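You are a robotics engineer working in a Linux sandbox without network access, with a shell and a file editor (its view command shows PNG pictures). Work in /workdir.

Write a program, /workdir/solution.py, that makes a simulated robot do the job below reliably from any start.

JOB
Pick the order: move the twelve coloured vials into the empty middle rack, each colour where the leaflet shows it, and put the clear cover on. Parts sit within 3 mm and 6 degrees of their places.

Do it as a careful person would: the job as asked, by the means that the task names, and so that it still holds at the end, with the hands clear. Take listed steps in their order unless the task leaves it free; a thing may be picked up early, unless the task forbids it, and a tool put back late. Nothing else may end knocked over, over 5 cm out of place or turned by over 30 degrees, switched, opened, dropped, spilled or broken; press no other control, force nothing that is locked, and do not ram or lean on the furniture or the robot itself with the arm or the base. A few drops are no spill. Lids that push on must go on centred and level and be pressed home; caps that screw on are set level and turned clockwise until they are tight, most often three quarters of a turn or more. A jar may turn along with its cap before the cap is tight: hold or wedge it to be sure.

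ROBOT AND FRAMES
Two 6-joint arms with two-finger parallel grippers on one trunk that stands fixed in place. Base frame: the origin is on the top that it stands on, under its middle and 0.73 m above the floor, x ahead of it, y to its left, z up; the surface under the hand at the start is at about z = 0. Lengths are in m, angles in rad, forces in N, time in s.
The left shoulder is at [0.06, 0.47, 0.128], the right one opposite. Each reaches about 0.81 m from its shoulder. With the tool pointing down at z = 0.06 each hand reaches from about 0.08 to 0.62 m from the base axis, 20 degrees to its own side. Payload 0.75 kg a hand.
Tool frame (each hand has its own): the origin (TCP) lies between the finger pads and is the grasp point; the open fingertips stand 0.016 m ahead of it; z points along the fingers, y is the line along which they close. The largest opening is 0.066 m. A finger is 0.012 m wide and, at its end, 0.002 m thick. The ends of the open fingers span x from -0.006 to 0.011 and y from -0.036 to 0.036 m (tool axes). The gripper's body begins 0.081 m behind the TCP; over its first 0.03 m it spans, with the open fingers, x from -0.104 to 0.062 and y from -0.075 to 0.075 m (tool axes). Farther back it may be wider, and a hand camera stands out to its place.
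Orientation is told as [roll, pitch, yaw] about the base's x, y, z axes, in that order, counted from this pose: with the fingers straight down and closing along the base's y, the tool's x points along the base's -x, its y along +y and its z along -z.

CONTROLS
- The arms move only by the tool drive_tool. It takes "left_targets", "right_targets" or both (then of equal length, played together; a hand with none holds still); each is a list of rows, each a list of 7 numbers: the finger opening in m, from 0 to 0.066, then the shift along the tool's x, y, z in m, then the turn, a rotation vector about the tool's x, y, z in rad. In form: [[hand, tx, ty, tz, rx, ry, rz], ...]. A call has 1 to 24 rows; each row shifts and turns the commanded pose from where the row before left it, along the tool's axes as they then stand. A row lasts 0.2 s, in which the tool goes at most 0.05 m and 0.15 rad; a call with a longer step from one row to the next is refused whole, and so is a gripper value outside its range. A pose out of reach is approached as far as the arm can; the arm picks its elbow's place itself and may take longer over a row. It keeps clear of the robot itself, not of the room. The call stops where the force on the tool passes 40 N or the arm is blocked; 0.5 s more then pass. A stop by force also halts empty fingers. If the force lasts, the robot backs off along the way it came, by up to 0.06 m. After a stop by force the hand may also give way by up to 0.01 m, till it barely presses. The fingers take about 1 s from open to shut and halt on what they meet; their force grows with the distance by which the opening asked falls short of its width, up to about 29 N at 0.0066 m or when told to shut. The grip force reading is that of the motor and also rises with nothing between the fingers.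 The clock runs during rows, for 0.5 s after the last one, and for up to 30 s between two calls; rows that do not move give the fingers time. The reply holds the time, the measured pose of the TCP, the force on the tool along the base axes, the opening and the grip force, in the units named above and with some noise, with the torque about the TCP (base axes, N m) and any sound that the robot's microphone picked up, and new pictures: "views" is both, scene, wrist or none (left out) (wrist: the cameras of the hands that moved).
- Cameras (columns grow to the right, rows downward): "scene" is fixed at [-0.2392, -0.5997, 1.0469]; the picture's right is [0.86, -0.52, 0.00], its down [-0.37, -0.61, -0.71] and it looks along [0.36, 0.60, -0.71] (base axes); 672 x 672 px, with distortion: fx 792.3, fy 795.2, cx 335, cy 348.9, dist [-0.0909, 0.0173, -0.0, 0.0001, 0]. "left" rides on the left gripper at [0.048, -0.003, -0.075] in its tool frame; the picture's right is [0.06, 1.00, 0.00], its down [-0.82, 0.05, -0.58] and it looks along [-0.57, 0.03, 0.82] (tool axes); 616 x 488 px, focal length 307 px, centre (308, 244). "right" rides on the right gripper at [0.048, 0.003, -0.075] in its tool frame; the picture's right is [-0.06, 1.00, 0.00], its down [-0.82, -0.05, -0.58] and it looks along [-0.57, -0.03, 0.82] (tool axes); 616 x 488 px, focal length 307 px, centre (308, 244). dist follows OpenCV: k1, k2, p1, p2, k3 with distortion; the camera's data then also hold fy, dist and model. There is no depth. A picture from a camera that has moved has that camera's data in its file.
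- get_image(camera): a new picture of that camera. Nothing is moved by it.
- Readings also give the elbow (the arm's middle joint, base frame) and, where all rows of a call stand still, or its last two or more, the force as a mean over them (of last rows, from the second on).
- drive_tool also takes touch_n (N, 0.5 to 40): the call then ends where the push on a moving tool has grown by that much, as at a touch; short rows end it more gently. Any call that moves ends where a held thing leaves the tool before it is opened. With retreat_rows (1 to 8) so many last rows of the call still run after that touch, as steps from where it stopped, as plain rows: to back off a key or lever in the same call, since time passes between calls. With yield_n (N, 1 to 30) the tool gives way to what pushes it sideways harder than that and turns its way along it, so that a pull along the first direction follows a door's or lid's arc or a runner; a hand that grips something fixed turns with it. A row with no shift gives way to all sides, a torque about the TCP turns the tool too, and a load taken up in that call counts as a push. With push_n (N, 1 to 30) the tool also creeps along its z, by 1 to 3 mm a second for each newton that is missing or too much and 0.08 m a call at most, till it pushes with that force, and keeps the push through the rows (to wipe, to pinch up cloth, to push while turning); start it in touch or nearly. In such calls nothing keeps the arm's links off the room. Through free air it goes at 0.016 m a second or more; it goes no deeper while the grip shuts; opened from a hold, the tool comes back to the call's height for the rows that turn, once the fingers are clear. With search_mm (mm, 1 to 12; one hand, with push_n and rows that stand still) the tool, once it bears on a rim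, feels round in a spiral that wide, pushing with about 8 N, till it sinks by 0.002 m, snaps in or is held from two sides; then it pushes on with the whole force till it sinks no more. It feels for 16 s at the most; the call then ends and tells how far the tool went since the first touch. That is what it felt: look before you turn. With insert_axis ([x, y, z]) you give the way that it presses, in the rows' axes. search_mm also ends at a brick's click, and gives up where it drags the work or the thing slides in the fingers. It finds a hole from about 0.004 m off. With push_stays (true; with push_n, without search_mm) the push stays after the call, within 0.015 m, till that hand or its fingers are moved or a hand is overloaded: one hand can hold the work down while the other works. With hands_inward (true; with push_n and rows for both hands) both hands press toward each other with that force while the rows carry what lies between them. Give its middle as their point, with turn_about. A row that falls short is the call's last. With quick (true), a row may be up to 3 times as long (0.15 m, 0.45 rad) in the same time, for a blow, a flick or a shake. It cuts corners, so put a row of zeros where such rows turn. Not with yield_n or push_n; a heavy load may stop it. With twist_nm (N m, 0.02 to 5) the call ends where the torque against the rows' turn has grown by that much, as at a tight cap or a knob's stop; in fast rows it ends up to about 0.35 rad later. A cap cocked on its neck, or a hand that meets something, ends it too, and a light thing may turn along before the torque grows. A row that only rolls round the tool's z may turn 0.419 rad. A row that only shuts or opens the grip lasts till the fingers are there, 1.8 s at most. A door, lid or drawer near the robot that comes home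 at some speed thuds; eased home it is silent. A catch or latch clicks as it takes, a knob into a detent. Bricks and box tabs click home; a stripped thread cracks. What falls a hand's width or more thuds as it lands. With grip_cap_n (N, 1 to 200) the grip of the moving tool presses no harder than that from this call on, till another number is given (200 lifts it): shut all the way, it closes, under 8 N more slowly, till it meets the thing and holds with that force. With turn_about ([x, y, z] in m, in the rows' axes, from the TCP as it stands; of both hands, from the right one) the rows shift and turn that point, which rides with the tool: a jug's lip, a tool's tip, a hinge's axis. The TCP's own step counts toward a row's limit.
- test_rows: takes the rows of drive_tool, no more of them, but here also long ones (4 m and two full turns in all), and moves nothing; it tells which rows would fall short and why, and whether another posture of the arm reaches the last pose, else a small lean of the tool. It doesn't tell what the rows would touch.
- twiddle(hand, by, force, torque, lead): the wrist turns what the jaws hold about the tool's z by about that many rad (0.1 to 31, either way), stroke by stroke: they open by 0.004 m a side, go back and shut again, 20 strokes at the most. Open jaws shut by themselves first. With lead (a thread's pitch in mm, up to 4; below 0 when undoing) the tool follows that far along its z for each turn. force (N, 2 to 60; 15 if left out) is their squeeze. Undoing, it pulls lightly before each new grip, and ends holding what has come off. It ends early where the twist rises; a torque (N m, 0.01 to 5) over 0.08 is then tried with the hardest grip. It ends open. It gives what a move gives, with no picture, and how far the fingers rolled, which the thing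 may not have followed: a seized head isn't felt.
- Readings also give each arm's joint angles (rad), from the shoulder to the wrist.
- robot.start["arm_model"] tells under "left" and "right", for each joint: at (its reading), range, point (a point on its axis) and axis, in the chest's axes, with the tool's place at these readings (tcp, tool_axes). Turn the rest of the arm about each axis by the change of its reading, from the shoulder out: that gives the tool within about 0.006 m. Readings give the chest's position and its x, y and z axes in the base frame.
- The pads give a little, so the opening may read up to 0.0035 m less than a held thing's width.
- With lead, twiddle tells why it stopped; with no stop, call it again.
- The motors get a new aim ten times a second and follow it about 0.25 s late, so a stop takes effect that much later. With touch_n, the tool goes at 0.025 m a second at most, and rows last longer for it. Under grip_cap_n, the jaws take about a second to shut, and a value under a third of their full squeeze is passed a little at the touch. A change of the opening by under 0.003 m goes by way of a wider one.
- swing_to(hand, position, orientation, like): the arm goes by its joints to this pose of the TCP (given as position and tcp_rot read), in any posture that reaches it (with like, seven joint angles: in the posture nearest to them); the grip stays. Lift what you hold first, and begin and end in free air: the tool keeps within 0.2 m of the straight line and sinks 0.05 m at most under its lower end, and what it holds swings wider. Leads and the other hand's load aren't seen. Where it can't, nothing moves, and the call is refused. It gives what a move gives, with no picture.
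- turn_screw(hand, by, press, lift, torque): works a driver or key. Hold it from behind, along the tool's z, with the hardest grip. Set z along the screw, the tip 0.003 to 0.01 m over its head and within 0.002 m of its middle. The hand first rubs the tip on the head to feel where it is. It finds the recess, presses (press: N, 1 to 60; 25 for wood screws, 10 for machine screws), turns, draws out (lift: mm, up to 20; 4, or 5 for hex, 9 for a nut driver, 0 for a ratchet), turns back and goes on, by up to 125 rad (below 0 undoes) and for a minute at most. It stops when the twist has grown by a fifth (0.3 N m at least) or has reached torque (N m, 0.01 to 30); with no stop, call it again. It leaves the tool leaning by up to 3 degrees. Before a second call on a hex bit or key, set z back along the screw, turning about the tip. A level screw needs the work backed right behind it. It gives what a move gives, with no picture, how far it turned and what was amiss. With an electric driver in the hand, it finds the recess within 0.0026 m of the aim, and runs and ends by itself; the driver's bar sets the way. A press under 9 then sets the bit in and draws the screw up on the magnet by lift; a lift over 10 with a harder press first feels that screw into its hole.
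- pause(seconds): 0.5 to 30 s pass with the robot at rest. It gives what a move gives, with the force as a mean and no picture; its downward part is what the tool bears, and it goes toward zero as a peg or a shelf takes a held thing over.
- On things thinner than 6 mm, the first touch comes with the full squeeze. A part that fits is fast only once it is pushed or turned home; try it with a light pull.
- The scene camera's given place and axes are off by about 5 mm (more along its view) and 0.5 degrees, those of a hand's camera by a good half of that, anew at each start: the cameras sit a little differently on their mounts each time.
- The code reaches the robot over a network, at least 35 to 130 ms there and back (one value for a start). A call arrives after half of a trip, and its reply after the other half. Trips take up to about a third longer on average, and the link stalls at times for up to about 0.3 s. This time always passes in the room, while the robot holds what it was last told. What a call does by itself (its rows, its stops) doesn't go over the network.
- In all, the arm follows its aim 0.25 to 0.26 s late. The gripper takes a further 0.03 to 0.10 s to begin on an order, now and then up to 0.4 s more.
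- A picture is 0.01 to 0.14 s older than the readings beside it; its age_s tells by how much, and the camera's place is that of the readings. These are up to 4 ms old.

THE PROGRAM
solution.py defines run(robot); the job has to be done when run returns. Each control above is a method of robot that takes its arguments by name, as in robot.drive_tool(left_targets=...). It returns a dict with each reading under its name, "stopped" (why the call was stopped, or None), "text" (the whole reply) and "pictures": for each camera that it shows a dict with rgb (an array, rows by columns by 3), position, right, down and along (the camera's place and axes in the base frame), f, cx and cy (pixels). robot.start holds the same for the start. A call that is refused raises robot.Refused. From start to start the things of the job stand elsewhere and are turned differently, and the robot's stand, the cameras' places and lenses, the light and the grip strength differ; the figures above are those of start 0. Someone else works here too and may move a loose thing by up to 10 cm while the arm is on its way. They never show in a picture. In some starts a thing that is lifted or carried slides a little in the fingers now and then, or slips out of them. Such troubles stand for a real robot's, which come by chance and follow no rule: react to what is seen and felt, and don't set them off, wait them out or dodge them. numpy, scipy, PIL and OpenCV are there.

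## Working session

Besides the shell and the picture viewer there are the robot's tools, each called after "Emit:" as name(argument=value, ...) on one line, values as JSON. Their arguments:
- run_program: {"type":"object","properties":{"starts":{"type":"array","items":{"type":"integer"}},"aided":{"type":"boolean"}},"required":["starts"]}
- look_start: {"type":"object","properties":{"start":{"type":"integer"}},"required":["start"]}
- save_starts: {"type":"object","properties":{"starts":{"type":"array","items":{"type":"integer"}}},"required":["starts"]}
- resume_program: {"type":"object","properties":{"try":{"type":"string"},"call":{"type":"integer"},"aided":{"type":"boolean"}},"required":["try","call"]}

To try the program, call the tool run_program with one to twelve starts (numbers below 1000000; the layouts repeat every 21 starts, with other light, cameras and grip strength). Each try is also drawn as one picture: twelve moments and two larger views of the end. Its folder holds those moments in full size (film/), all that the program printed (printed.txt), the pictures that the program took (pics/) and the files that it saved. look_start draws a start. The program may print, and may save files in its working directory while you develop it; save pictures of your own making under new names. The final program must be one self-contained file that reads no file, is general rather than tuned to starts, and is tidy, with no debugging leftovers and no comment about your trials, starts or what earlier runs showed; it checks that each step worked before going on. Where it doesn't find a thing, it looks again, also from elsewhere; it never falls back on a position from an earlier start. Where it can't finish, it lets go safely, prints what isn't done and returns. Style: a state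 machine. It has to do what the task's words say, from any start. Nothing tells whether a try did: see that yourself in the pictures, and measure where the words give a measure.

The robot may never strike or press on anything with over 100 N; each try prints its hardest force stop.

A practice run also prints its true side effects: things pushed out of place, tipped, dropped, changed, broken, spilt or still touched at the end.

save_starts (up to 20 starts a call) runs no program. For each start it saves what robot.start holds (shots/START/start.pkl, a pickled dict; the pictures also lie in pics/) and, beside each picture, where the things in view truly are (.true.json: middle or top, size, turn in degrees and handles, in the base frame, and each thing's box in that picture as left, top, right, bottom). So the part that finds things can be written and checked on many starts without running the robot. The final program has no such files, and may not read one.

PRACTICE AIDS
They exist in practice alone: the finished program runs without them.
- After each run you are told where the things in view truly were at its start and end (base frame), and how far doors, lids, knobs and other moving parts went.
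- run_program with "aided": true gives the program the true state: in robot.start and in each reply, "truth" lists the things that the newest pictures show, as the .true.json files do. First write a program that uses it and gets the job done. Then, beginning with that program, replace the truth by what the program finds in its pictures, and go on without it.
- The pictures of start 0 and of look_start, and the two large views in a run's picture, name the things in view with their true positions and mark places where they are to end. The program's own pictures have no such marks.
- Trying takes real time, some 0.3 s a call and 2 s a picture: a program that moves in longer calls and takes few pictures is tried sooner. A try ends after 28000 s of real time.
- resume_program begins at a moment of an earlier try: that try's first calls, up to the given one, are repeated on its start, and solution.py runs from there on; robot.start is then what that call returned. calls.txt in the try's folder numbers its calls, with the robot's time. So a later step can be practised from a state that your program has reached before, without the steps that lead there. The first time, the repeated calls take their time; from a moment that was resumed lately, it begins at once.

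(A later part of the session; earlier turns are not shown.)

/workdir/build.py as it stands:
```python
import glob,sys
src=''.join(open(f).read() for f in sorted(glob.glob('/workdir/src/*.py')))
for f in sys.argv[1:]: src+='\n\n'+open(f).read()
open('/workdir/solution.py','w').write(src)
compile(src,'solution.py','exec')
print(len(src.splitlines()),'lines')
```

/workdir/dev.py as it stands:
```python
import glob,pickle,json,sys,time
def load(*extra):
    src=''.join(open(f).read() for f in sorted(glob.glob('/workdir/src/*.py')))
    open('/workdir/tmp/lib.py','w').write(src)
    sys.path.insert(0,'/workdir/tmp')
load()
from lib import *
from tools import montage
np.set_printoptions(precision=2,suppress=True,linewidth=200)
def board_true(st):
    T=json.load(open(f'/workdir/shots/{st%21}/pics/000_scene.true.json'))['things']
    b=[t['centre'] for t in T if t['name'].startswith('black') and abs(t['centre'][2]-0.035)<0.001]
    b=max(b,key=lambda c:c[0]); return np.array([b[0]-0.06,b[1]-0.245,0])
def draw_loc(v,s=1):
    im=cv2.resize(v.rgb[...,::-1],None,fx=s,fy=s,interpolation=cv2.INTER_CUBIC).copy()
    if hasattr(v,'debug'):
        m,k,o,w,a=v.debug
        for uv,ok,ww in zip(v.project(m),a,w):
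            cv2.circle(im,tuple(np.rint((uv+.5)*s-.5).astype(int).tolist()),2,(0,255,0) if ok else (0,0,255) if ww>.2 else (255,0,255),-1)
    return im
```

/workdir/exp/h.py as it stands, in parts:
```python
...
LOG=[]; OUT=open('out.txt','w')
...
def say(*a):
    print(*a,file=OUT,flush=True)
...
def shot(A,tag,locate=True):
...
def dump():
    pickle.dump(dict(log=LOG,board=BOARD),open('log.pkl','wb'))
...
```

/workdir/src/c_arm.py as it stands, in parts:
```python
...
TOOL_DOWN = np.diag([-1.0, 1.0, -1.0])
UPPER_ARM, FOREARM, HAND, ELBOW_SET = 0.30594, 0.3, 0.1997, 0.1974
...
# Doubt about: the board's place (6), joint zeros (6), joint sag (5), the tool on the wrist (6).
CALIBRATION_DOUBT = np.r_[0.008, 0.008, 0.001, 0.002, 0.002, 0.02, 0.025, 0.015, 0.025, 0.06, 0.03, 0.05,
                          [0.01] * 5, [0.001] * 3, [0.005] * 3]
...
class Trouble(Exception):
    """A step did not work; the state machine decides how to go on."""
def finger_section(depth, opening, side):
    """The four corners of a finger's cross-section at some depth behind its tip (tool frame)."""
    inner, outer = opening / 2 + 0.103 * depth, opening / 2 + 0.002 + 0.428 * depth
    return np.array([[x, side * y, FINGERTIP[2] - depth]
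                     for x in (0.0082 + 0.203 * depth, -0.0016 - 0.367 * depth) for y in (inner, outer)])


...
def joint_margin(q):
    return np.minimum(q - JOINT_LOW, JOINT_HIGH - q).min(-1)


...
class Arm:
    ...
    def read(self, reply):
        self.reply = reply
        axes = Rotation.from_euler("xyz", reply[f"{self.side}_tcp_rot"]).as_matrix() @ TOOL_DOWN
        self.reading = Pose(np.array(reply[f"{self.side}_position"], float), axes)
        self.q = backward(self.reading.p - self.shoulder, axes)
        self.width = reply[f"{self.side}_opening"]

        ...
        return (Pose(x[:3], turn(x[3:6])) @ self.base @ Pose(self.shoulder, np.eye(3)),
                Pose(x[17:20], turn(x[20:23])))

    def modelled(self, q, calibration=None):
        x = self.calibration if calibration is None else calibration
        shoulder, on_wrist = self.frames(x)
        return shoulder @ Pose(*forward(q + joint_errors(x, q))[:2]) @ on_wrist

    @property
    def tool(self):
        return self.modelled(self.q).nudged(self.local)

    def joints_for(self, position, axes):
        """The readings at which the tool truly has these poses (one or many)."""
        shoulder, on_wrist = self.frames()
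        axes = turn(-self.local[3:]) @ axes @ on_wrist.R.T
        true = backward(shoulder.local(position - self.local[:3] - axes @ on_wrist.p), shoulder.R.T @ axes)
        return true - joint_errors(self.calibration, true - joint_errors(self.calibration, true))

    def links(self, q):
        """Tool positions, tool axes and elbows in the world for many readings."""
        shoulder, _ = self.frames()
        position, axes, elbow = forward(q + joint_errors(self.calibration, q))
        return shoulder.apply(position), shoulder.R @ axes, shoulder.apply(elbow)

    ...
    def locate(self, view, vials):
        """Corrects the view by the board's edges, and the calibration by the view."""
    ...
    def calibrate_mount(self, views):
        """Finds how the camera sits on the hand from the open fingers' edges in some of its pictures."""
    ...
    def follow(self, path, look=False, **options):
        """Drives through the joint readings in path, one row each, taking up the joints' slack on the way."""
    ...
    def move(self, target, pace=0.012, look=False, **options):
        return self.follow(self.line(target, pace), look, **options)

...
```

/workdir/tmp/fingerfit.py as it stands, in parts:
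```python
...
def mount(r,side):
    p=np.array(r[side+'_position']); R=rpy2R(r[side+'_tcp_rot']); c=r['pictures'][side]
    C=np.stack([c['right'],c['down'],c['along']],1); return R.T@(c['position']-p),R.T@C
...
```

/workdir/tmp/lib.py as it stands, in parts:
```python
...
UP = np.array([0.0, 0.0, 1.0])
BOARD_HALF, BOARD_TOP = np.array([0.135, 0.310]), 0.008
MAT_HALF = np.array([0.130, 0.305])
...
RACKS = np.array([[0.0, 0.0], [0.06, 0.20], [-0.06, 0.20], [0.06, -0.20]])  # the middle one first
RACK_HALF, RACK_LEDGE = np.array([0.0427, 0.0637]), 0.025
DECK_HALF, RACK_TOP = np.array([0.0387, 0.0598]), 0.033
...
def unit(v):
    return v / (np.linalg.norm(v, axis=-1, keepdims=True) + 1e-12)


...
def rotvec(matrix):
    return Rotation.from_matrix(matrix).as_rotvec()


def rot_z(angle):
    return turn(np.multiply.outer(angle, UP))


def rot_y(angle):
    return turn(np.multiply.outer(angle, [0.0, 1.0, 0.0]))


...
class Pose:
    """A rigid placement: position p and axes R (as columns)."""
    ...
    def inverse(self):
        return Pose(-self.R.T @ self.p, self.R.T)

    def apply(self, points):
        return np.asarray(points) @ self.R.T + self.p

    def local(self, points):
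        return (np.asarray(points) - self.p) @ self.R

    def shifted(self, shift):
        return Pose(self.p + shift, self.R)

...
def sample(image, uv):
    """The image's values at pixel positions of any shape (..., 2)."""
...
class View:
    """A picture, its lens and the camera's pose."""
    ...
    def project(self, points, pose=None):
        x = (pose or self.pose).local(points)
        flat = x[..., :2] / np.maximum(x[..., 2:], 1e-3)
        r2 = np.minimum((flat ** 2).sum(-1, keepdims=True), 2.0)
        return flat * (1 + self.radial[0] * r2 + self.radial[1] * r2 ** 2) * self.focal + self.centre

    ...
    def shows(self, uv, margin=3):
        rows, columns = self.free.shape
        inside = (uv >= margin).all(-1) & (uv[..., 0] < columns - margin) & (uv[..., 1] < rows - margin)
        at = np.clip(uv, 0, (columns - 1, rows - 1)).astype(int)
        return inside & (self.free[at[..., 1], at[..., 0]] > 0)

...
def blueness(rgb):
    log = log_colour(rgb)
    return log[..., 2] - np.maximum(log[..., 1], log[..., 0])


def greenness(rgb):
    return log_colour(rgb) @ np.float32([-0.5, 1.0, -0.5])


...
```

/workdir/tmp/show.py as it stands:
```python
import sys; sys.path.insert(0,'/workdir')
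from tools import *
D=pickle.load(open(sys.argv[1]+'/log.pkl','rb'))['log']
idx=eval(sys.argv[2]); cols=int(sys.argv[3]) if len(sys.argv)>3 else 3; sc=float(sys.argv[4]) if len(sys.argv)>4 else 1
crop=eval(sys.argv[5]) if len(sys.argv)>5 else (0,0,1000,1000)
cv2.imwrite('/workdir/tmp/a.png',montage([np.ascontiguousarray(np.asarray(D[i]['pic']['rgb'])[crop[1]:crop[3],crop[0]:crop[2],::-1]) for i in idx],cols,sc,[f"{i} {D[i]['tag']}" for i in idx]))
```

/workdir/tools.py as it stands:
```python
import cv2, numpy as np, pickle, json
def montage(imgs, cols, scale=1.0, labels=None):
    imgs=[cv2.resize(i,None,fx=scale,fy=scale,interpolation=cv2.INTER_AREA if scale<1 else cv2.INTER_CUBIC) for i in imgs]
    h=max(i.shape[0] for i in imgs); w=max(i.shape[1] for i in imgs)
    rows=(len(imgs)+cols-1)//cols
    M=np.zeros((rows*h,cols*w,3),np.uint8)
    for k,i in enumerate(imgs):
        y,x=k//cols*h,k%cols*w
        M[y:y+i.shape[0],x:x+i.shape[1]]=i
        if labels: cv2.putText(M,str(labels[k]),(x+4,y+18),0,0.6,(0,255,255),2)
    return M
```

View /workdir/tmp/a.png

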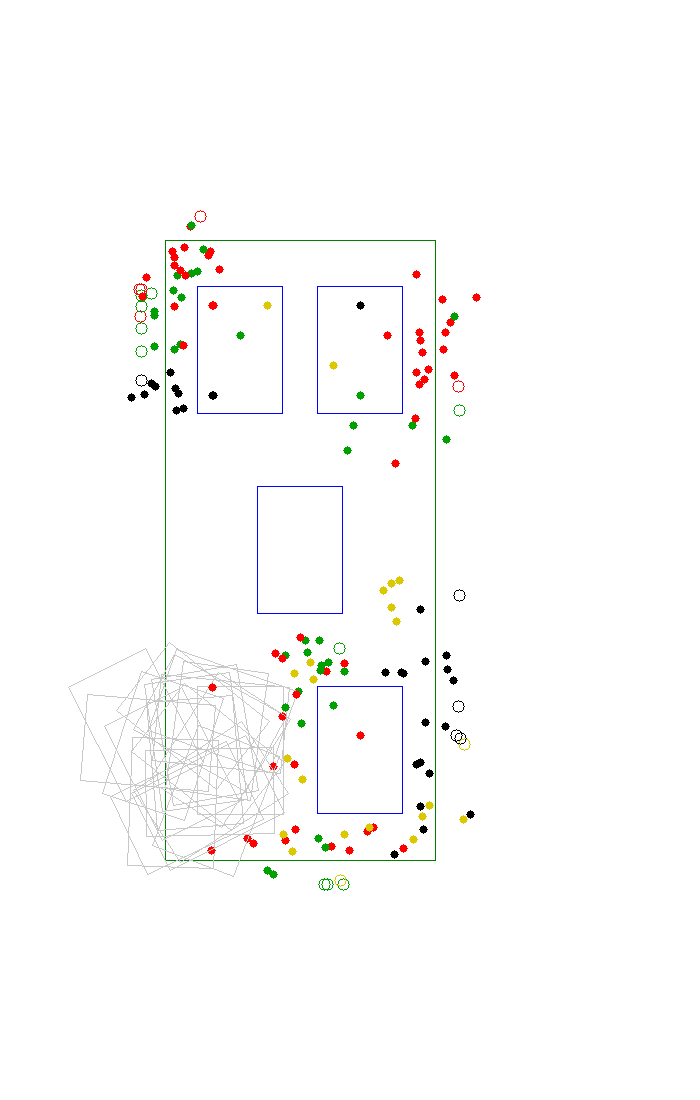

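```bash
cd /workdir && cat > src/d_board.py <<'EOF'


# ----------------------------------------------------------------------------------------------
# Finding the board
# ----------------------------------------------------------------------------------------------
def grid(xs, ys, height):
    x, y = np.meshgrid(xs, ys, indexing="ij")
    return np.stack([x, y, np.full_like(x, height)], -1)


def within(points, centres, half):
    """Whether the points lie over any of the rectangles with these centres."""
    return (np.abs(points[..., None, :2] - np.reshape(centres, (-1, 2))) < half).all(-1).any(-1)


def find_board(views):
    """The robot's base in the board's frame, from views in the base frame; None if no board shows."""
    cell, best = 0.004, (0.0, None)
    shape = grid(np.arange(-40, 41) * cell, np.arange(-85, 86) * cell, 0.0)
    racks, mat = within(shape, RACKS, RACK_HALF), within(shape, (0, 0), MAT_HALF)
    layers = ((RACK_TOP - 0.005, racks - 0.5 * ~racks, lambda rgb: blueness(rgb) > 0.4),
              (BOARD_TOP, 0.5 * (mat & ~racks) - 1.0 * ~mat, lambda rgb: greenness(rgb) > 0.06))
    masks = [[test(cv2.blur(view.rgb, (3, 3))).astype(np.float32) for view in views] for _, _, test in layers]
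    xs, ys = np.arange(0.0, 0.7, cell), np.arange(-0.7, 0.7, cell)
    for yaw in np.radians(np.arange(-24, 25, 1.5)):
        score = 0
        for (height, wanted, _), layer in zip(layers, masks):
            points = grid(xs, ys, height) @ rot_z(yaw).T
            pixels = [view.project(points) for view in views]
            seen = np.max([sample(mask, uv) * view.shows(uv) for view, mask, uv in zip(views, layer, pixels)], axis=0)
            score = score + cv2.matchTemplate(seen, wanted.astype(np.float32), cv2.TM_CCORR)
        i, j = np.unravel_index(score.argmax(), score.shape)
        if score[i, j] > best[0]:
            best = (score[i, j], Pose(rot_z(yaw) @ [xs[i + 40], ys[j + 85], 0.0], rot_z(yaw)))
    find_board.score = best[0] / racks.sum()
    return best[1].inverse() if best[0] > 0.7 * racks.sum() else None
EOF
cat > tmp/fb.py <<'EOF'
import sys; sys.path.insert(0,'/workdir')
from dev import *
for st in range(40):
    S=pickle.load(open(f'shots/{st}/start.pkl','rb'))
    v=View(S['pictures']['scene']); t=time.time()
    b=find_board([v]); 
    if b is None: print(st,None,find_board.score); continue
    e=b.inverse(); v.pose=b@v.pose
    print(st,round(float(find_board.score),2),(e.p-board_true(st))[:2]*1000,np.degrees(rotvec(e.R)[2]).round(1),round(time.time()-t,2))
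EOF
python3 tmp/fb.py
```

```text
0 1.42 [ -6. -30.] 0.0 0.46
1 1.49 [ 0. -6.] 0.0 0.44
2 1.36 [-20.86  -5.69] 1.5 0.44
3 1.51 [ 9.87 -6.86] 1.5 0.45
4 1.68 [ -6. -12.] 0.0 0.43
5 1.52 [-0.85 -3.11] 1.5 0.43
6 1.33 [-8.  6.] 0.0 0.45
7 1.38 [-6.23 -3.28] 1.5 0.43
8 1.6 [-10.  32.] 0.0 0.42
9 1.08 [-4.  8.] 0.0 0.41
10 1.79 [ 6. -6.] 0.0 0.41
11 1.76 [-4.  2.] 0.0 0.43
12 1.26 [-4.  2.] 0.0 0.42
13 1.31 [-2.34  0.82] 1.5 0.47
14 1.72 [2. 4.] 0.0 0.48
15 1.53 [-4. -4.] 0.0 0.47
16 1.37 [ 8. -6.] 0.0 0.46
17 1.26 [-14.31   2.56] 1.5 0.46
18 1.52 [ 6. -8.] 0.0 0.46
19 1.31 [-2.11 -5.13] 1.5 0.46
20 1.57 [ 2. -6.] 0.0 0.45
21 1.27 [-6.  6.] 0.0 0.47
22 1.42 [-8. -6.] 0.0 0.41
23 0.99 [ 0. -6.] 0.0 0.41
24 1.5 [-4. -8.] 0.0 0.44
25 1.47 [ -6. -24.] 0.0 0.43
26 1.55 [ 0. 12.] 0.0 0.42
27 1.62 [  0. -18.] 0.0 0.41
28 1.71 [-4. -4.] 0.0 0.38
29 1.41 [-19.04   3.11] 1.5 0.35
30 1.51 [13.66  1.24] 1.5 0.34
31 1.63 [ 2. 22.] 0.0 0.34
32 1.55 [12. -2.] 0.0 0.36
33 1.67 [-8. 22.] 0.0 0.39
34 1.61 [-4. -4.] 0.0 0.4
35 1.48 [-6. -4.] 0.0 0.38
36 1.41 [-21.6 -27.7] 1.5 0.39
37 1.82 [ 0. -2.] 0.0 0.39
38 1.77 [ 0. -2.] 0.0 0.45
39 1.64 [-26.  20.] 0.0 0.46
```

```bash
cd /workdir && cat > tmp/fb2.py <<'EOF'
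import sys; sys.path.insert(0,'/workdir')
from dev import *
ims=[]
for st in (0,8,36,39,23,25):
    S=pickle.load(open(f'shots/{st}/start.pkl','rb'))
    v=View(S['pictures']['scene'])
    P=grid(np.arange(-.25,.25,.002),np.arange(-.42,.42,.002),0.02)+board_true(st)
    rgb=sample(cv2.blur(v.rgb,(3,3)),v.project(P))
    m=np.zeros_like(rgb); m[...,2]=np.clip(blueness(rgb)*300,0,255); m[...,1]=np.clip(greenness(rgb)*1500,0,255)
    ims+=[rgb[...,::-1].copy(),m[...,::-1].copy()]
cv2.imwrite('tmp/a.png',montage(ims,4))
EOF
python3 tmp/fb2.py
```

```text
(no output)
```

View /workdir/tmp/a.png

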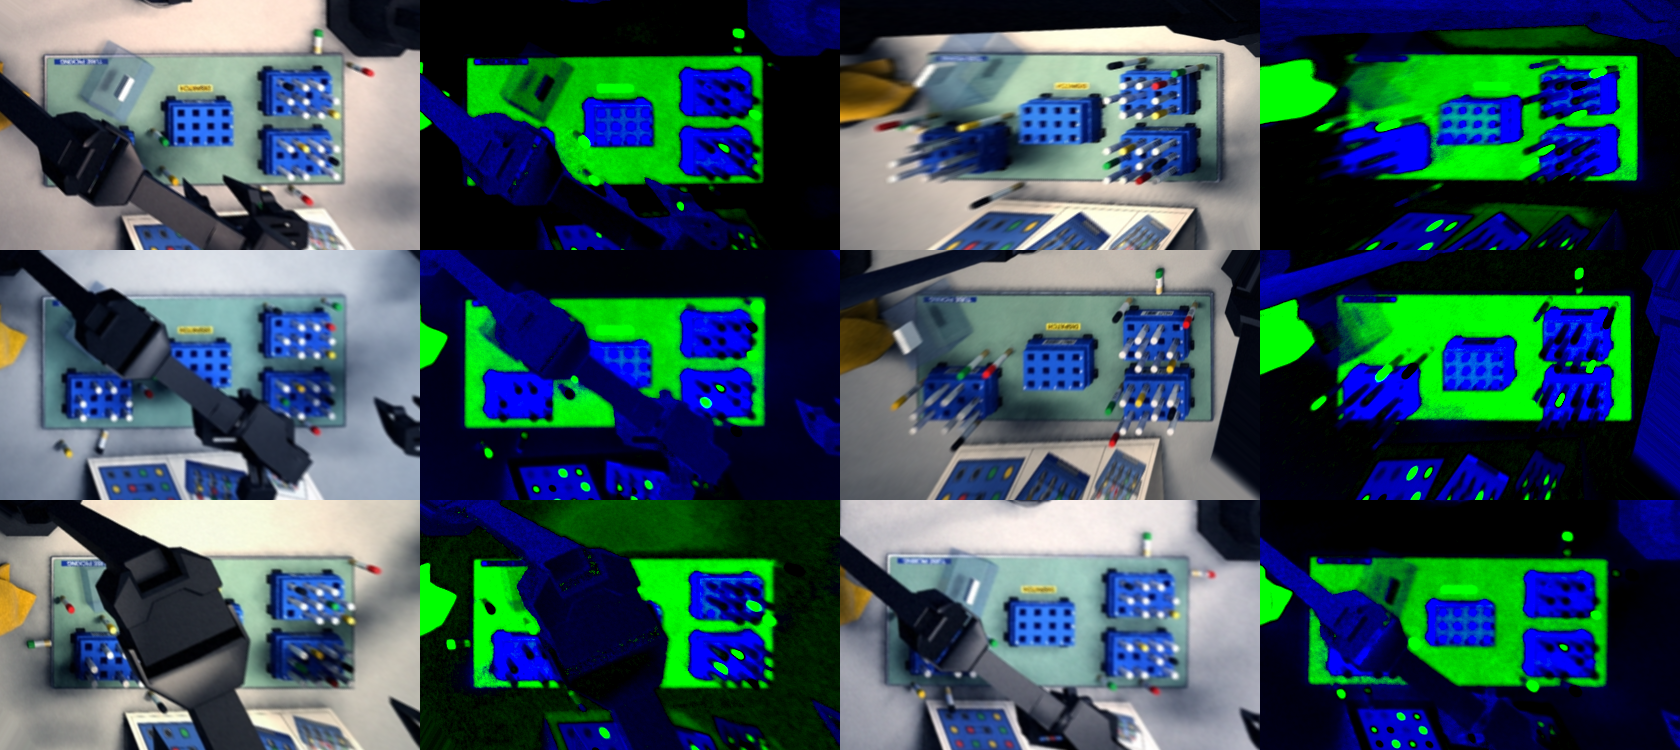

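```bash
cd /workdir && cat > tmp/fb3.py <<'EOF'
import sys; sys.path.insert(0,'/workdir')
from dev import *
for st in (0,1,8,21,36,39,25):
    S=pickle.load(open(f'shots/{st}/start.pkl','rb')); P=S['pictures']['scene']
    v=View(P); T=[t for t in json.load(open(f'shots/{st}/pics/000_scene.true.json'))['things'] if 'box' in t and 'vial' in t['name'] and t['centre'][2]<0.033]
    e=np.array([np.reshape(t['box'],(2,2)).mean(0)-v.project(np.array(t['centre'])) for t in T])
    print(st,np.median(e,0),e.std(0),{k:P[k] for k in P if k!='rgb'})
EOF
python3 tmp/fb3.py
```

```text
0 [5.28 9.97] [0.68 1.6 ] {'position': array([-0.24, -0.6 ,  1.05]), 'right': array([ 0.86, -0.52,  0.  ]), 'down': array([-0.37, -0.61, -0.71]), 'along': array([ 0.36,  0.6 , -0.71]), 'f': 792.3, 'cx': 335.0, 'cy': 348.9, 'fy': 795.2, 'dist': array([-0.09,  0.02, -0.  ,  0.  ,  0.  ]), 'model': 'radial', 'age_s': 0.016}
1 [3.2  1.41] [0.43 0.44] {'position': array([-0.03, -0.79,  1.14]), 'right': array([ 0.93, -0.38,  0.  ]), 'down': array([-0.3 , -0.75, -0.59]), 'along': array([ 0.22,  0.55, -0.81]), 'f': 833.0, 'cx': 335.0, 'cy': 348.9, 'fy': 836.0, 'dist': array([-0.09,  0.02, -0.  ,  0.  ,  0.  ]), 'model': 'radial', 'age_s': 0.07}
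8 [2.16 7.08] [0.57 1.75] {'position': array([0.05, 0.8 , 0.43]), 'right': array([-0.97, -0.23,  0.  ]), 'down': array([-0.08,  0.35, -0.93]), 'along': array([ 0.22, -0.91, -0.36]), 'f': 595.9, 'cx': 335.0, 'cy': 348.9, 'fy': 598.1, 'dist': array([-0.09,  0.02, -0.  ,  0.  ,  0.  ]), 'model': 'radial', 'age_s': 0.084}
21 [4.11 2.75] [1.   1.83] {'position': array([0.03, 0.78, 0.69]), 'right': array([-0.96, -0.28,  0.  ]), 'down': array([-0.19,  0.63, -0.76]), 'along': array([ 0.21, -0.72, -0.66]), 'f': 654.5, 'cx': 335.0, 'cy': 348.9, 'fy': 656.9, 'dist': array([-0.09,  0.02, -0.  ,  0.  ,  0.  ]), 'model': 'radial', 'age_s': 0.122}
36 [-0.36 13.21] [0.91 0.23] {'position': array([-0.27, -0.81,  1.49]), 'right': array([ 0.82, -0.57,  0.  ]), 'down': array([-0.47, -0.66, -0.58]), 'along': array([ 0.34,  0.48, -0.81]), 'f': 833.0, 'cx': 335.0, 'cy': 348.9, 'fy': 836.0, 'dist': array([-0.09,  0.02, -0.  ,  0.  ,  0.  ]), 'model': 'radial', 'age_s': 0.074}
39 [ 1.9 12.7] [1.   2.37] {'position': array([-0.34,  0.55,  0.59]), 'right': array([-0.66, -0.75,  0.  ]), 'down': array([-0.39,  0.34, -0.86]), 'along': array([ 0.64, -0.57, -0.52]), 'f': 797.4, 'cx': 335.0, 'cy': 348.9, 'fy': 800.3, 'dist': array([-0.09,  0.02, -0.  ,  0.  ,  0.  ]), 'model': 'radial', 'age_s': 0.124}
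25 [3.95 7.63] [0.8  0.93] {'position': array([-0.24, -0.76,  1.47]), 'right': array([ 0.85, -0.53,  0.  ]), 'down': array([-0.43, -0.69, -0.58]), 'along': array([ 0.31,  0.49, -0.81]), 'f': 833.0, 'cx': 335.0, 'cy': 348.9, 'fy': 836.0, 'dist': array([-0.09,  0.02, -0.  ,  0.  ,  0.  ]), 'model': 'radial', 'age_s': 0.078}
```

```bash
cd /workdir && cat >> dev.py <<'EOF'
def load_views(run):
    D=pickle.load(open(f'/workdir/runs/{run}/log.pkl','rb')); out=[]
    for l in D['log']:
        v=View(l['pic']); v.pose=Pose(l['p'],l['R']); v.free=np.unpackbits(l['free'])[:v.free.size].reshape(v.free.shape)
        v.tag=l['tag']; v.side=l['side']; v.l=l; v.located=l['ok'] is not False; out.append(v)
    return out
EOF
cat > tmp/leaf.py <<'EOF'
import sys; sys.path.insert(0,'/workdir')
from dev import *
from scipy.optimize import minimize
V=[v for v in load_views('007_start0')]
V=V[:8]+[V[i] for i in (8,12,13,19,23,24,34,35)]
def plane(x,us,vs):
    x0,yaw,sl=x
    U,W=np.meshgrid(us,vs); R=rot_z(yaw)
    return np.stack([W*np.cos(sl),-U,W*np.sin(sl)],-1)@R.T+[x0,0,0]
def stack(x,P):
    I=[];M=[]
    for v in V:
        uv=v.project(P); I.append(sample(v.rgb,uv)); M.append(v.shows(uv)&(v.pose.local(P)[...,2]>0.02))
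    return np.array(I),np.array(M)
def cost(x,st=0.002):
    P=plane(x,np.arange(-.2,.2,st),np.arange(0.25,0.01,-st)); I,M=stack(x,P)
    G=np.array([cv2.GaussianBlur(np.log(i.astype(np.float32).mean(2)+20),(0,0),1.5)-cv2.GaussianBlur(np.log(i.astype(np.float32).mean(2)+20),(0,0),6) for i in I])*M
    return -(G.sum(0)**2-(G**2).sum(0)).sum()/np.sqrt(((G**2).sum(0)*(M.sum(0)-1).clip(0)).sum()**2+1)
best=min([(cost([x0,yaw,sl],0.004),x0,yaw,sl) for x0 in np.arange(.15,.21,.01) for yaw in (-.1,-.05,0,.05,.1) for sl in np.radians([45,50,55,60,65,70])])
print(best); r=minimize(cost,best[1:],method='Nelder-Mead',options=dict(xatol=2e-4,fatol=1e-4)); print(r.x[0],np.degrees(r.x[1:]),r.fun)
P=plane(r.x,np.arange(-.3,.3,.0005),np.arange(0.36,-0.04,-.0005)); I,M=stack(r.x,P)
J=np.where(M[...,None],I,np.nan).astype(np.float32); im=np.nan_to_num(np.nanmedian(J,0)).astype(np.uint8)
cv2.imwrite('tmp/a.png',im[...,::-1])
EOF
python3 tmp/leaf.py 2>&1 | grep -v Warn
```

```text
  J=np.where(M[...,None],I,np.nan).astype(np.float32); im=np.nan_to_num(np.nanmedian(J,0)).astype(np.uint8)
(np.float64(-0.5745272678012467), np.float64(0.19000000000000003), 0, np.float64(1.0471975511965976))
0.1905365762222238 [ 0.01 60.89] -0.6282860863901473
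```

View /workdir/tmp/a.png

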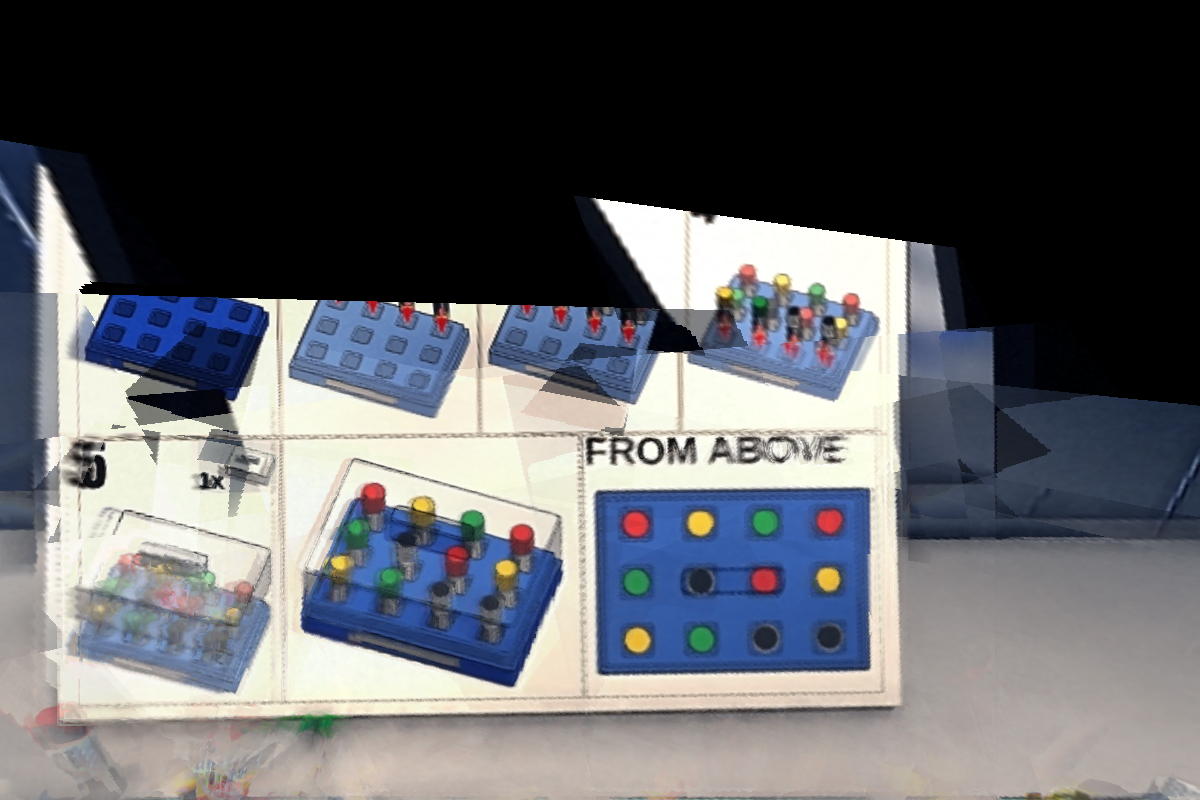

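```bash
cd /workdir && cat > src/e_room.py <<'EOF'


# ----------------------------------------------------------------------------------------------
# Room for the hands
# ----------------------------------------------------------------------------------------------
TRAVEL_HEIGHT = 0.074  # the lowest point of a hand and its load on the way


@dataclass
class Solid:
    """A box, or a cylinder about its z axis, to keep away from."""
    pose: Pose
    half: tuple
    is_round: bool = False
    margin: float = 0.002

    def distance(self, points):
        local = np.abs(self.pose.local(points))
        if self.is_round:
            local = np.stack([np.hypot(local[..., 0], local[..., 1]), local[..., 2]], -1)
        out = local - self.half[-local.shape[-1]:]
        return np.linalg.norm(np.maximum(out, 0), axis=-1) + np.minimum(out.max(-1), 0)


def upright(centre, half, top, **options):
    """A solid on the table that reaches up to top."""
    return Solid(Pose(np.r_[centre[:2], top - 0.5], np.eye(3)), (*half, 0.5), **options)


def fixtures(base):
    """The table, the board with its racks, the camera post and the arms' bases."""
    solids = [upright((0, 0), (2.0, 2.0), 0.0, margin=-0.001), upright((0, 0), BOARD_HALF, BOARD_TOP, margin=-0.001),
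              upright(base.p, (0.055, 0.055), 0.12, is_round=True, margin=0.01),
              upright(base.apply([-0.03, 0, 0]), (0.06, 0.06), 0.8, is_round=True, margin=0.01)]
    for centre in RACKS:
        solids += [upright(centre, RACK_HALF + 0.007, 0.018), upright(centre, RACK_HALF, RACK_TOP)]
    return solids + [upright(base.apply([0.06, y, 0]), (0.1, 0.1), 0.09, is_round=True) for y in (-0.47, 0.47)]


def hand_spheres(opening):
    """Spheres (x, y, z, radius) that outline a hand, in the tool frame."""
    spheres = []
    for side in (-1, 1):
        for depth in (0, 0.005, 0.011, 0.018, 0.026, 0.035, 0.046, 0.058):
            corners = finger_section(depth, opening, side)
            for share in np.linspace(0, 1, 3 + int(depth / 0.02)):
                spheres += [[*point, 0.05 * depth] for point in corners[:2] + share * (corners[2:] - corners[:2])]
        spheres += [[x, side * (opening / 2 + y), z, 0.01] for x in (-0.02, 0, 0.02) for y in (0.015, 0.031)
                    for z in (-0.05, -0.068)]
    spheres += [[x, y, -0.091, 0.014] for x in (-0.03, 0.01, 0.052) for y in np.linspace(-0.065, 0.065, 9)]
    spheres += [[x, y, -0.104, 0.014] for x in (-0.094, -0.07, -0.05) for y in (-0.017, 0, 0.017)]
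    spheres += [[0.05, 0, -0.08, 0.014], [-0.08, 0, -0.13, 0.035], [0, 0, -0.14, 0.05], [0, 0, -HAND, 0.045]]
    return np.array(spheres)


def place_spheres(spheres, positions, axes):
    return positions[:, None] + spheres[:, :3] @ np.swapaxes(axes, 1, 2)


def clearance(solids, spheres, positions, axes, enough=0.02):
    """For many tool poses, how much room the spheres have beyond the solids' margins."""
    points, room = place_spheres(spheres, positions, axes), np.full(len(positions), enough)
    for solid in solids:
        near = solid.distance(positions) < 0.3
        which = np.nonzero(near[:, None] & (points[..., 2] - spheres[:, 3] < solid.top + enough))
        np.minimum.at(room, which[0], solid.distance(points[which]) - spheres[which[1], 3] - solid.margin)
    return room


def tool_axes(yaw, tilt):
    """The fingers point down, tilted towards the heading yaw; they close across that heading."""
    return rot_z(yaw) @ rot_y(-np.asarray(tilt)) @ TOOL_DOWN


def lift_needed(spheres, positions, axes):
    lowest = (place_spheres(spheres, positions, axes)[..., 2] - spheres[:, 3]).min(1)
    return np.maximum(TRAVEL_HEIGHT - lowest, 0)


def rate_poses(arm, solids, spheres, positions, axes):
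    """How good tool poses are to come down to, by room and by the joints' ease; -inf where they won't do."""
    rating = np.full(len(positions), -np.inf)
    q = arm.joints_for(positions, axes)
    able = np.flatnonzero(joint_margin(q) > 0)
    if len(able) == 0:
        return rating
    positions, axes, q = positions[able], axes[able], q[able]
    above = arm.joints_for(positions + lift_needed(spheres, positions, axes)[:, None] * UP, axes)
    ease = np.minimum(joint_margin(q), joint_margin(above))
    room = clearance(solids, spheres, positions, axes)
    value = -3 * np.exp(-room / 0.003) - np.exp(-ease / 0.15) - 0.08 * np.abs(q[:, 5]) - 0.15 * np.abs(q[:, 3])
    rating[able] = np.where((room > 0) & (ease > 0), value, -np.inf)
    return rating


def travel(arm, target, solids, spheres, look=False):
    """Goes up, across, and down to target."""
    def raised(pose):
        return pose.shifted(lift_needed(spheres, pose.p[None], pose.R[None])[0] * UP)

    start, end = raised(arm.tool), raised(target)
    if start.p[2] > arm.tool.p[2] + 0.003 and arm.move(start, 0.02):
        raise Trouble("the hand met something on its way up")
    goal = arm.joints_for(end.p, end.R)
    shares = np.linspace(0, 1, int(np.abs(goal - arm.q).max() / 0.07) + 3)[1:, None]
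    best = (-np.inf, None)
    for arch in (0, 0.05, 0.1, 0.17, 0.25, 0.35, 0.5):
        path = arm.q + shares * (goal - arm.q)
        path[:, 1] -= arch * np.sin(np.pi * shares[:, 0]) ** 0.7
        room = clearance(solids, spheres, *arm.links(path)[:2])
        best = max(best, (room.min(), path), key=lambda entry: entry[0] + 0.0005 * (entry[1] is not path))
        if room.min() > min(0.009, room[-1] - 0.002):
            break
    if best[0] < -0.002:
        raise Trouble("there is no free way")
    lower = end.p[2] > target.p[2] + 0.001
    if arm.follow(best[1], look and not lower) or lower and arm.move(target, 0.015, look):
        raise Trouble("the hand met something on its way")


def viewpoint(arm, point, distance, solids, spheres, heading=0.0, tilt=0.0):
    """A pose from which the hand's camera sees point, facing that heading if it can; None if there is none."""
    yaws, tilts = (a.ravel() for a in np.meshgrid(np.radians(np.arange(-180, 180, 15)), np.radians(np.arange(-20, 51, 10))))
    axes = tool_axes(yaws, tilts)
    positions = point - axes @ (arm.mount.p + distance * unit(np.array([-0.25, 0.0, 1.0])))
    rating = rate_poses(arm, solids, spheres, positions, axes) + np.cos(yaws - heading) - 2 * np.abs(tilts - tilt)
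    best = rating.argmax()
    return Pose(positions[best], axes[best]) if np.isfinite(rating[best]) else None
EOF
python3 - <<'EOF'
import re
p='/workdir/src/e_room.py'; s=open(p).read()
s=s.replace('''    def distance(self, points):
        local''','''    @property
    def top(self):
        return self.pose.p[2] + np.abs(self.pose.R[2]) @ self.half

    def distance(self, points):
        local''')
open(p,'w').write(s)
p='/workdir/src/c_arm.py'; s=open(p).read()
s=s.replace("np.r_[0.008, 0.008, 0.001,","np.r_[0.016, 0.016, 0.001,")
open(p,'w').write(s)
EOF
cat > exp/e6.py <<'EOF'
import os
ST=int(os.getcwd().split('start')[-1])
BOARD=board_true(ST)
def truth(st):
    out=[]
    for s in (st%21,st%21+21):
      for c in ('scene','left','right'):
        try: T=json.load(open(f'/workdir/shots/{s}/pics/000_{c}.true.json'))['things']
        except FileNotFoundError: continue
        for t in T:
            p=np.array(t['centre'])-board_true(st)
            if not any(o['name']==t['name'] and np.linalg.norm(o['p']-p)<0.004 for o in out): out.append(dict(t,p=p))
    return out
def run(robot):
    L,R=Arm(robot,'left'),Arm(robot,'right')
    try:
        pickle.dump(robot.start,open('start.pkl','wb'))
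        L.base=R.base=find_board([View(robot.start['pictures']['scene'])])
        say('board err',(L.base.inverse().p-BOARD)*1000)
        Rl=rot_y(np.radians(30))
        S=fixtures(L.base)+[Solid(Pose(np.array([0.155,0,0])+Rl@[0.05,0,0.15],Rl),(0.05,0.35,0.15)),upright((0,0),(0.2,0.35),0.068),upright((-0.03,-0.465),(.12,.12),0.095)]
        H=hand_spheres(0.066)
        def park(A):
            sg=1 if A is L else -1
            travel(A,Pose(A.base.apply([0.25,sg*0.47,0.22]),A.base.R@tool_axes(0,0)),S,H)
        park(L)
        for A,sg in ((R,-1),(L,1)):
            views=[]
            for x,y in ((0,.12),(-.13,.12),(-.13,.30),(0,.30),(.13,.30),(.13,.10)):
                P=viewpoint(A,np.array([x,sg*y,0.02]),0.27,S,H)
                if P is None: say('no view',x,y); continue
                travel(A,P,S,H,True); views.append(shot(A,'survey',False))
            say('mount',A.calibrate_mount(views),A.mount.p*1000)
            for v,l in zip(views,LOG[-len(views):]):
                l['ok']=A.locate(v,[]); say('loc',l['ok'],getattr(v,'innovation',np.zeros(6))*1000,v.debug[4].mean().round(2),len(v.debug[4])); l['p'],l['R']=v.pose.p,v.pose.R
            for t in truth(ST):
                if 'white' in t['name'] or not ('vial' in t['name'] or 'cover' in t['name']) or t['p'][1]*sg<0: continue
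                P=viewpoint(A,t['p']+[0,0,.01],0.17,S,H,heading=-sg*0.5)
                if P is None: say('no view',t); continue
                travel(A,P,S,H,True); shot(A,'close'); LOG[-1]['target']=t
            park(A)
    except Exception: say(traceback.format_exc()); print(traceback.format_exc())
    finally: dump()
EOF
python3 build.py exp/h.py exp/e6.py
```

```text
821 lines
```

Emit:
run_program(starts=[4])

```text
start 4: the program ran to its end; ended at 80 s after 28 calls; force stops 0; side effects: none; picture: runs/009_start4/film.png
truly, at the start (base frame, m): red capped vial middle [0.41, 0.25, 0.032], turned -3.0 degrees; black capped vial middle [0.35, 0.285, 0.035], turned -76.0 degrees; green capped vial middle [0.402, 0.165, 0.032], turned -85.0 degrees; yellow capped vial middle [0.323, 0.225, 0.035], turned -68.0 degrees; yellow capped vial middle [0.257, 0.285, 0.035], turned -139.0 degrees; green capped vial middle [0.131, 0.262, 0.006], turned -89.0 degrees; red capped vial middle [0.19, 0.374, 0.006], turned -4.0 degrees; black capped vial middle [0.203, 0.195, 0.035], turned -88.0 degrees; black capped vial middle [0.446, -0.145, 0.02], turned -162.0 degrees; red capped vial middle [0.275, -0.25, 0.032], turned -56.0 degrees; green capped vial middle [0.318, -0.072, 0.032], turned 137.0 degrees; yellow capped vial middle [0.419, -0.215, 0.032], turned -161.0 degrees; clear rack cover middle [0.213, -0.121, 0.038], turned 161.0 degrees; white capped vial middle [0.35, -0.115, 0.035], turned -94.0 degrees; white capped vial middle [0.377, -0.115, 0.035], turned -35.0 degrees; white capped vial middle [0.377, -0.145, 0.035], turned -51.0 degrees
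truly, at the end (base frame, m): red capped vial middle [0.41, 0.25, 0.032], turned -3.0 degrees; black capped vial middle [0.35, 0.285, 0.035], turned -76.0 degrees; green capped vial middle [0.402, 0.165, 0.032], turned -85.0 degrees; yellow capped vial middle [0.323, 0.225, 0.035], turned -68.0 degrees; yellow capped vial middle [0.257, 0.285, 0.035], turned -139.0 degrees; green capped vial middle [0.131, 0.262, 0.006], turned -89.0 degrees; red capped vial middle [0.19, 0.374, 0.006], turned -4.0 degrees; black capped vial middle [0.203, 0.195, 0.035], turned -88.0 degrees; black capped vial middle [0.446, -0.145, 0.02], turned -162.0 degrees; red capped vial middle [0.275, -0.25, 0.032], turned -56.0 degrees; green capped vial middle [0.318, -0.072, 0.032], turned 137.0 degrees; yellow capped vial middle [0.419, -0.215, 0.032], turned -161.0 degrees; clear rack cover middle [0.213, -0.121, 0.038], turned 161.0 degrees; yellow towel middle [0.245, -0.426, 0.027], its own corners [[0.169, -0.356, 0.007], [0.253, -0.448, 0.003], [0.308, -0.544, 0.003], [0.19, -0.386, 0.027]], 21% lying open; white capped vial middle [0.23, 0.285, 0.035], turned -101.0 degrees; white capped vial middle [0.323, 0.285, 0.035], turned -152.0 degrees
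```

```bash
cd /workdir && cut -c1-150 runs/009_start4/out.txt; python3 tmp/show.py runs/009_start4 "[0,1,2,3,4,5,11,12,13,14,15,16]" 4 0.75
```

```text
board err [ -6. -12.   0.]
survey right t 6.7 loc None [0. 0. 0. 0. 0. 0.] tip [ -21.48 -122.32  188.7 ] w 0.066 0.0 F [5.5, 9.5, 2.9]
survey right t 8.7 loc None [0. 0. 0. 0. 0. 0.] tip [-151.82 -121.49  190.28] w 0.066 0.0 F [1.8, 9.4, 2.4]
survey right t 11.5 loc None [0. 0. 0. 0. 0. 0.] tip [-151.75 -303.21  192.79] w 0.066 0.0 F [2.1, 4.5, 3.2]
survey right t 13.8 loc None [0. 0. 0. 0. 0. 0.] tip [ -20.79 -303.37  186.54] w 0.066 0.0 F [-4.7, -2.8, -1.6]
survey right t 16.1 loc None [0. 0. 0. 0. 0. 0.] tip [ 108.89 -301.61  188.22] w 0.066 0.1 F [-6.6, -3.8, -2.0]
survey right t 19.4 loc None [0. 0. 0. 0. 0. 0.] tip [ 109.76 -106.69  191.19] w 0.066 0.1 F [-10.0, -11.7, -5.0]
mount True [ 50.63   2.4  -73.08]
loc True [  0.95 -19.56  -2.27 -54.24  -2.82  18.99] 0.77 166
loc True [-0.28 -1.7  -0.41  0.08  0.77 -0.13] 0.72 138
loc True [-0.95  0.35  0.58  1.39 -0.25  1.08] 0.74 70
loc True [-0.19 -0.07  0.13  0.2   0.43  0.3 ] 0.76 41
loc True [-0.07  0.21  0.63  1.35  0.04  0.07] 0.66 65
loc True [-0.57 -0.61  0.4  -0.25  1.52 -1.19] 0.78 82
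close right t 22.8 loc True [-0.19 -0.35  0.1  -0.28  0.23  0.13] tip [ 163.02 -183.    100.2 ] w 0.066 0.1 F [11.4, 8.9, 1.7]
close right t 26.4 loc True [-0.02  0.36  0.19 -0.79 -0.01  0.96] tip [  -7.51 -287.91  122.12] w 0.066 0.0 F [5.8, 5.2, 1.5]
close right t 29.6 loc True [-0.39 -0.02 -0.27 -0.92 -3.32 -1.15] tip [  33.92 -112.4   115.18] w 0.066 0.1 F [-5.9, -8.3, -1.6]
close right t 31.8 loc True [-0.03  0.3  -0.15  0.57 -0.38 -0.99] tip [ 136.46 -252.54  115.29] w 0.066 0.1 F [9.1, 6.0, 0.3]
close right t 34.5 loc True [-0.22 -0.05 -0.27 -1.26 -0.81 -0.02] tip [ -70.75 -160.47  126.95] w 0.066 0.1 F [3.3, 7.6, 1.0]
survey left t 42.5 loc None [0. 0. 0. 0. 0. 0.] tip [-22.15 124.24 185.89] w 0.066 0.1 F [-3.0, 6.3, -2.2]
survey left t 44.5 loc None [0. 0. 0. 0. 0. 0.] tip [-151.39  121.23  191.68] w 0.066 0.0 F [1.8, -7.2, 2.7]
survey left t 47.3 loc None [0. 0. 0. 0. 0. 0.] tip [-152.22  301.66  191.89] w 0.066 0.0 F [2.0, -3.7, 2.6]
survey left t 49.7 loc None [0. 0. 0. 0. 0. 0.] tip [-22.79 304.99 186.84] w 0.066 0.0 F [-4.1, 1.5, -1.8]
survey left t 51.9 loc None [0. 0. 0. 0. 0. 0.] tip [110.19 302.22 189.32] w 0.066 0.1 F [-6.3, 1.9, -3.1]
survey left t 54.7 loc None [0. 0. 0. 0. 0. 0.] tip [106.85 102.2  190.41] w 0.066 0.0 F [-7.4, 8.2, -5.3]
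mount True [ 46.13  -4.64 -76.84]
loc True [ -2.98 -14.34  -1.84  19.62 -33.99 -27.47] 0.67 206
loc True [-0.48  0.23 -0.77 -2.46 -1.79 -1.37] 0.72 200
loc True [-1.19 -0.44  0.58 -2.2  -3.16 -1.3 ] 0.68 164
loc True [ 0.47 -0.43  0.67 -1.3   1.1   0.82] 0.58 113
loc True [-0.05 -0.64  0.55 -1.81 -0.66 -0.13] 0.62 53
loc True [ 0.17  0.23  0.42 -0.96 -1.76  0.51] 0.63 76
close left t 58.2 loc True [-0.32  0.23 -0.36  1.    0.25 -0.08] tip [126.49 212.66 114.02] w 0.066 0.1 F [8.1, -4.8, 0.9]
close left t 60.2 loc True [ 0.26 -0.17  0.65  2.95 -0.9  -2.01] tip [ 62.61 248.64 118.39] w 0.066 0.1 F [7.3, -4.4, 0.6]
close left t 62.9 loc True [-0.2   0.53  0.4  -0.54  2.14 -0.67] tip [114.14 129.73 112.77] w 0.066 0.0 F [-6.5, 5.9, -2.7]
close left t 65.3 loc True [-0.22 -0.04  0.31  1.61 -0.08  0.56] tip [ 37.96 187.03 117.93] w 0.066 0.1 F [6.9, -5.2, 0.2]
close left t 67.3 loc True [-0.09 -0.61  0.06 -0.45  3.33  2.9 ] tip [-28.59 246.8  117.98] w 0.066 0.1 F [5.1, -4.8, 0.4]
close left t 69.8 loc True [-0.55  0.55 -0.83  0.3  -2.04  1.57] tip [-154.3   226.72   88.32] w 0.066 0.1 F [2.5, -5.3, 0.9]
close left t 72.6 loc True [-0.1   0.23 -0.14 -0.39 -0.78  1.38] tip [-96.99 334.83  88.4 ] w 0.066 0.1 F [4.1, -3.9, 0.2]
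close left t 75.3 loc True [-0.09  0.02 -0.25  0.34 -0.81  1.76] tip [-82.92 161.82 112.38] w 0.066 0.0 F [-3.7, 4.6, -2.9]
```

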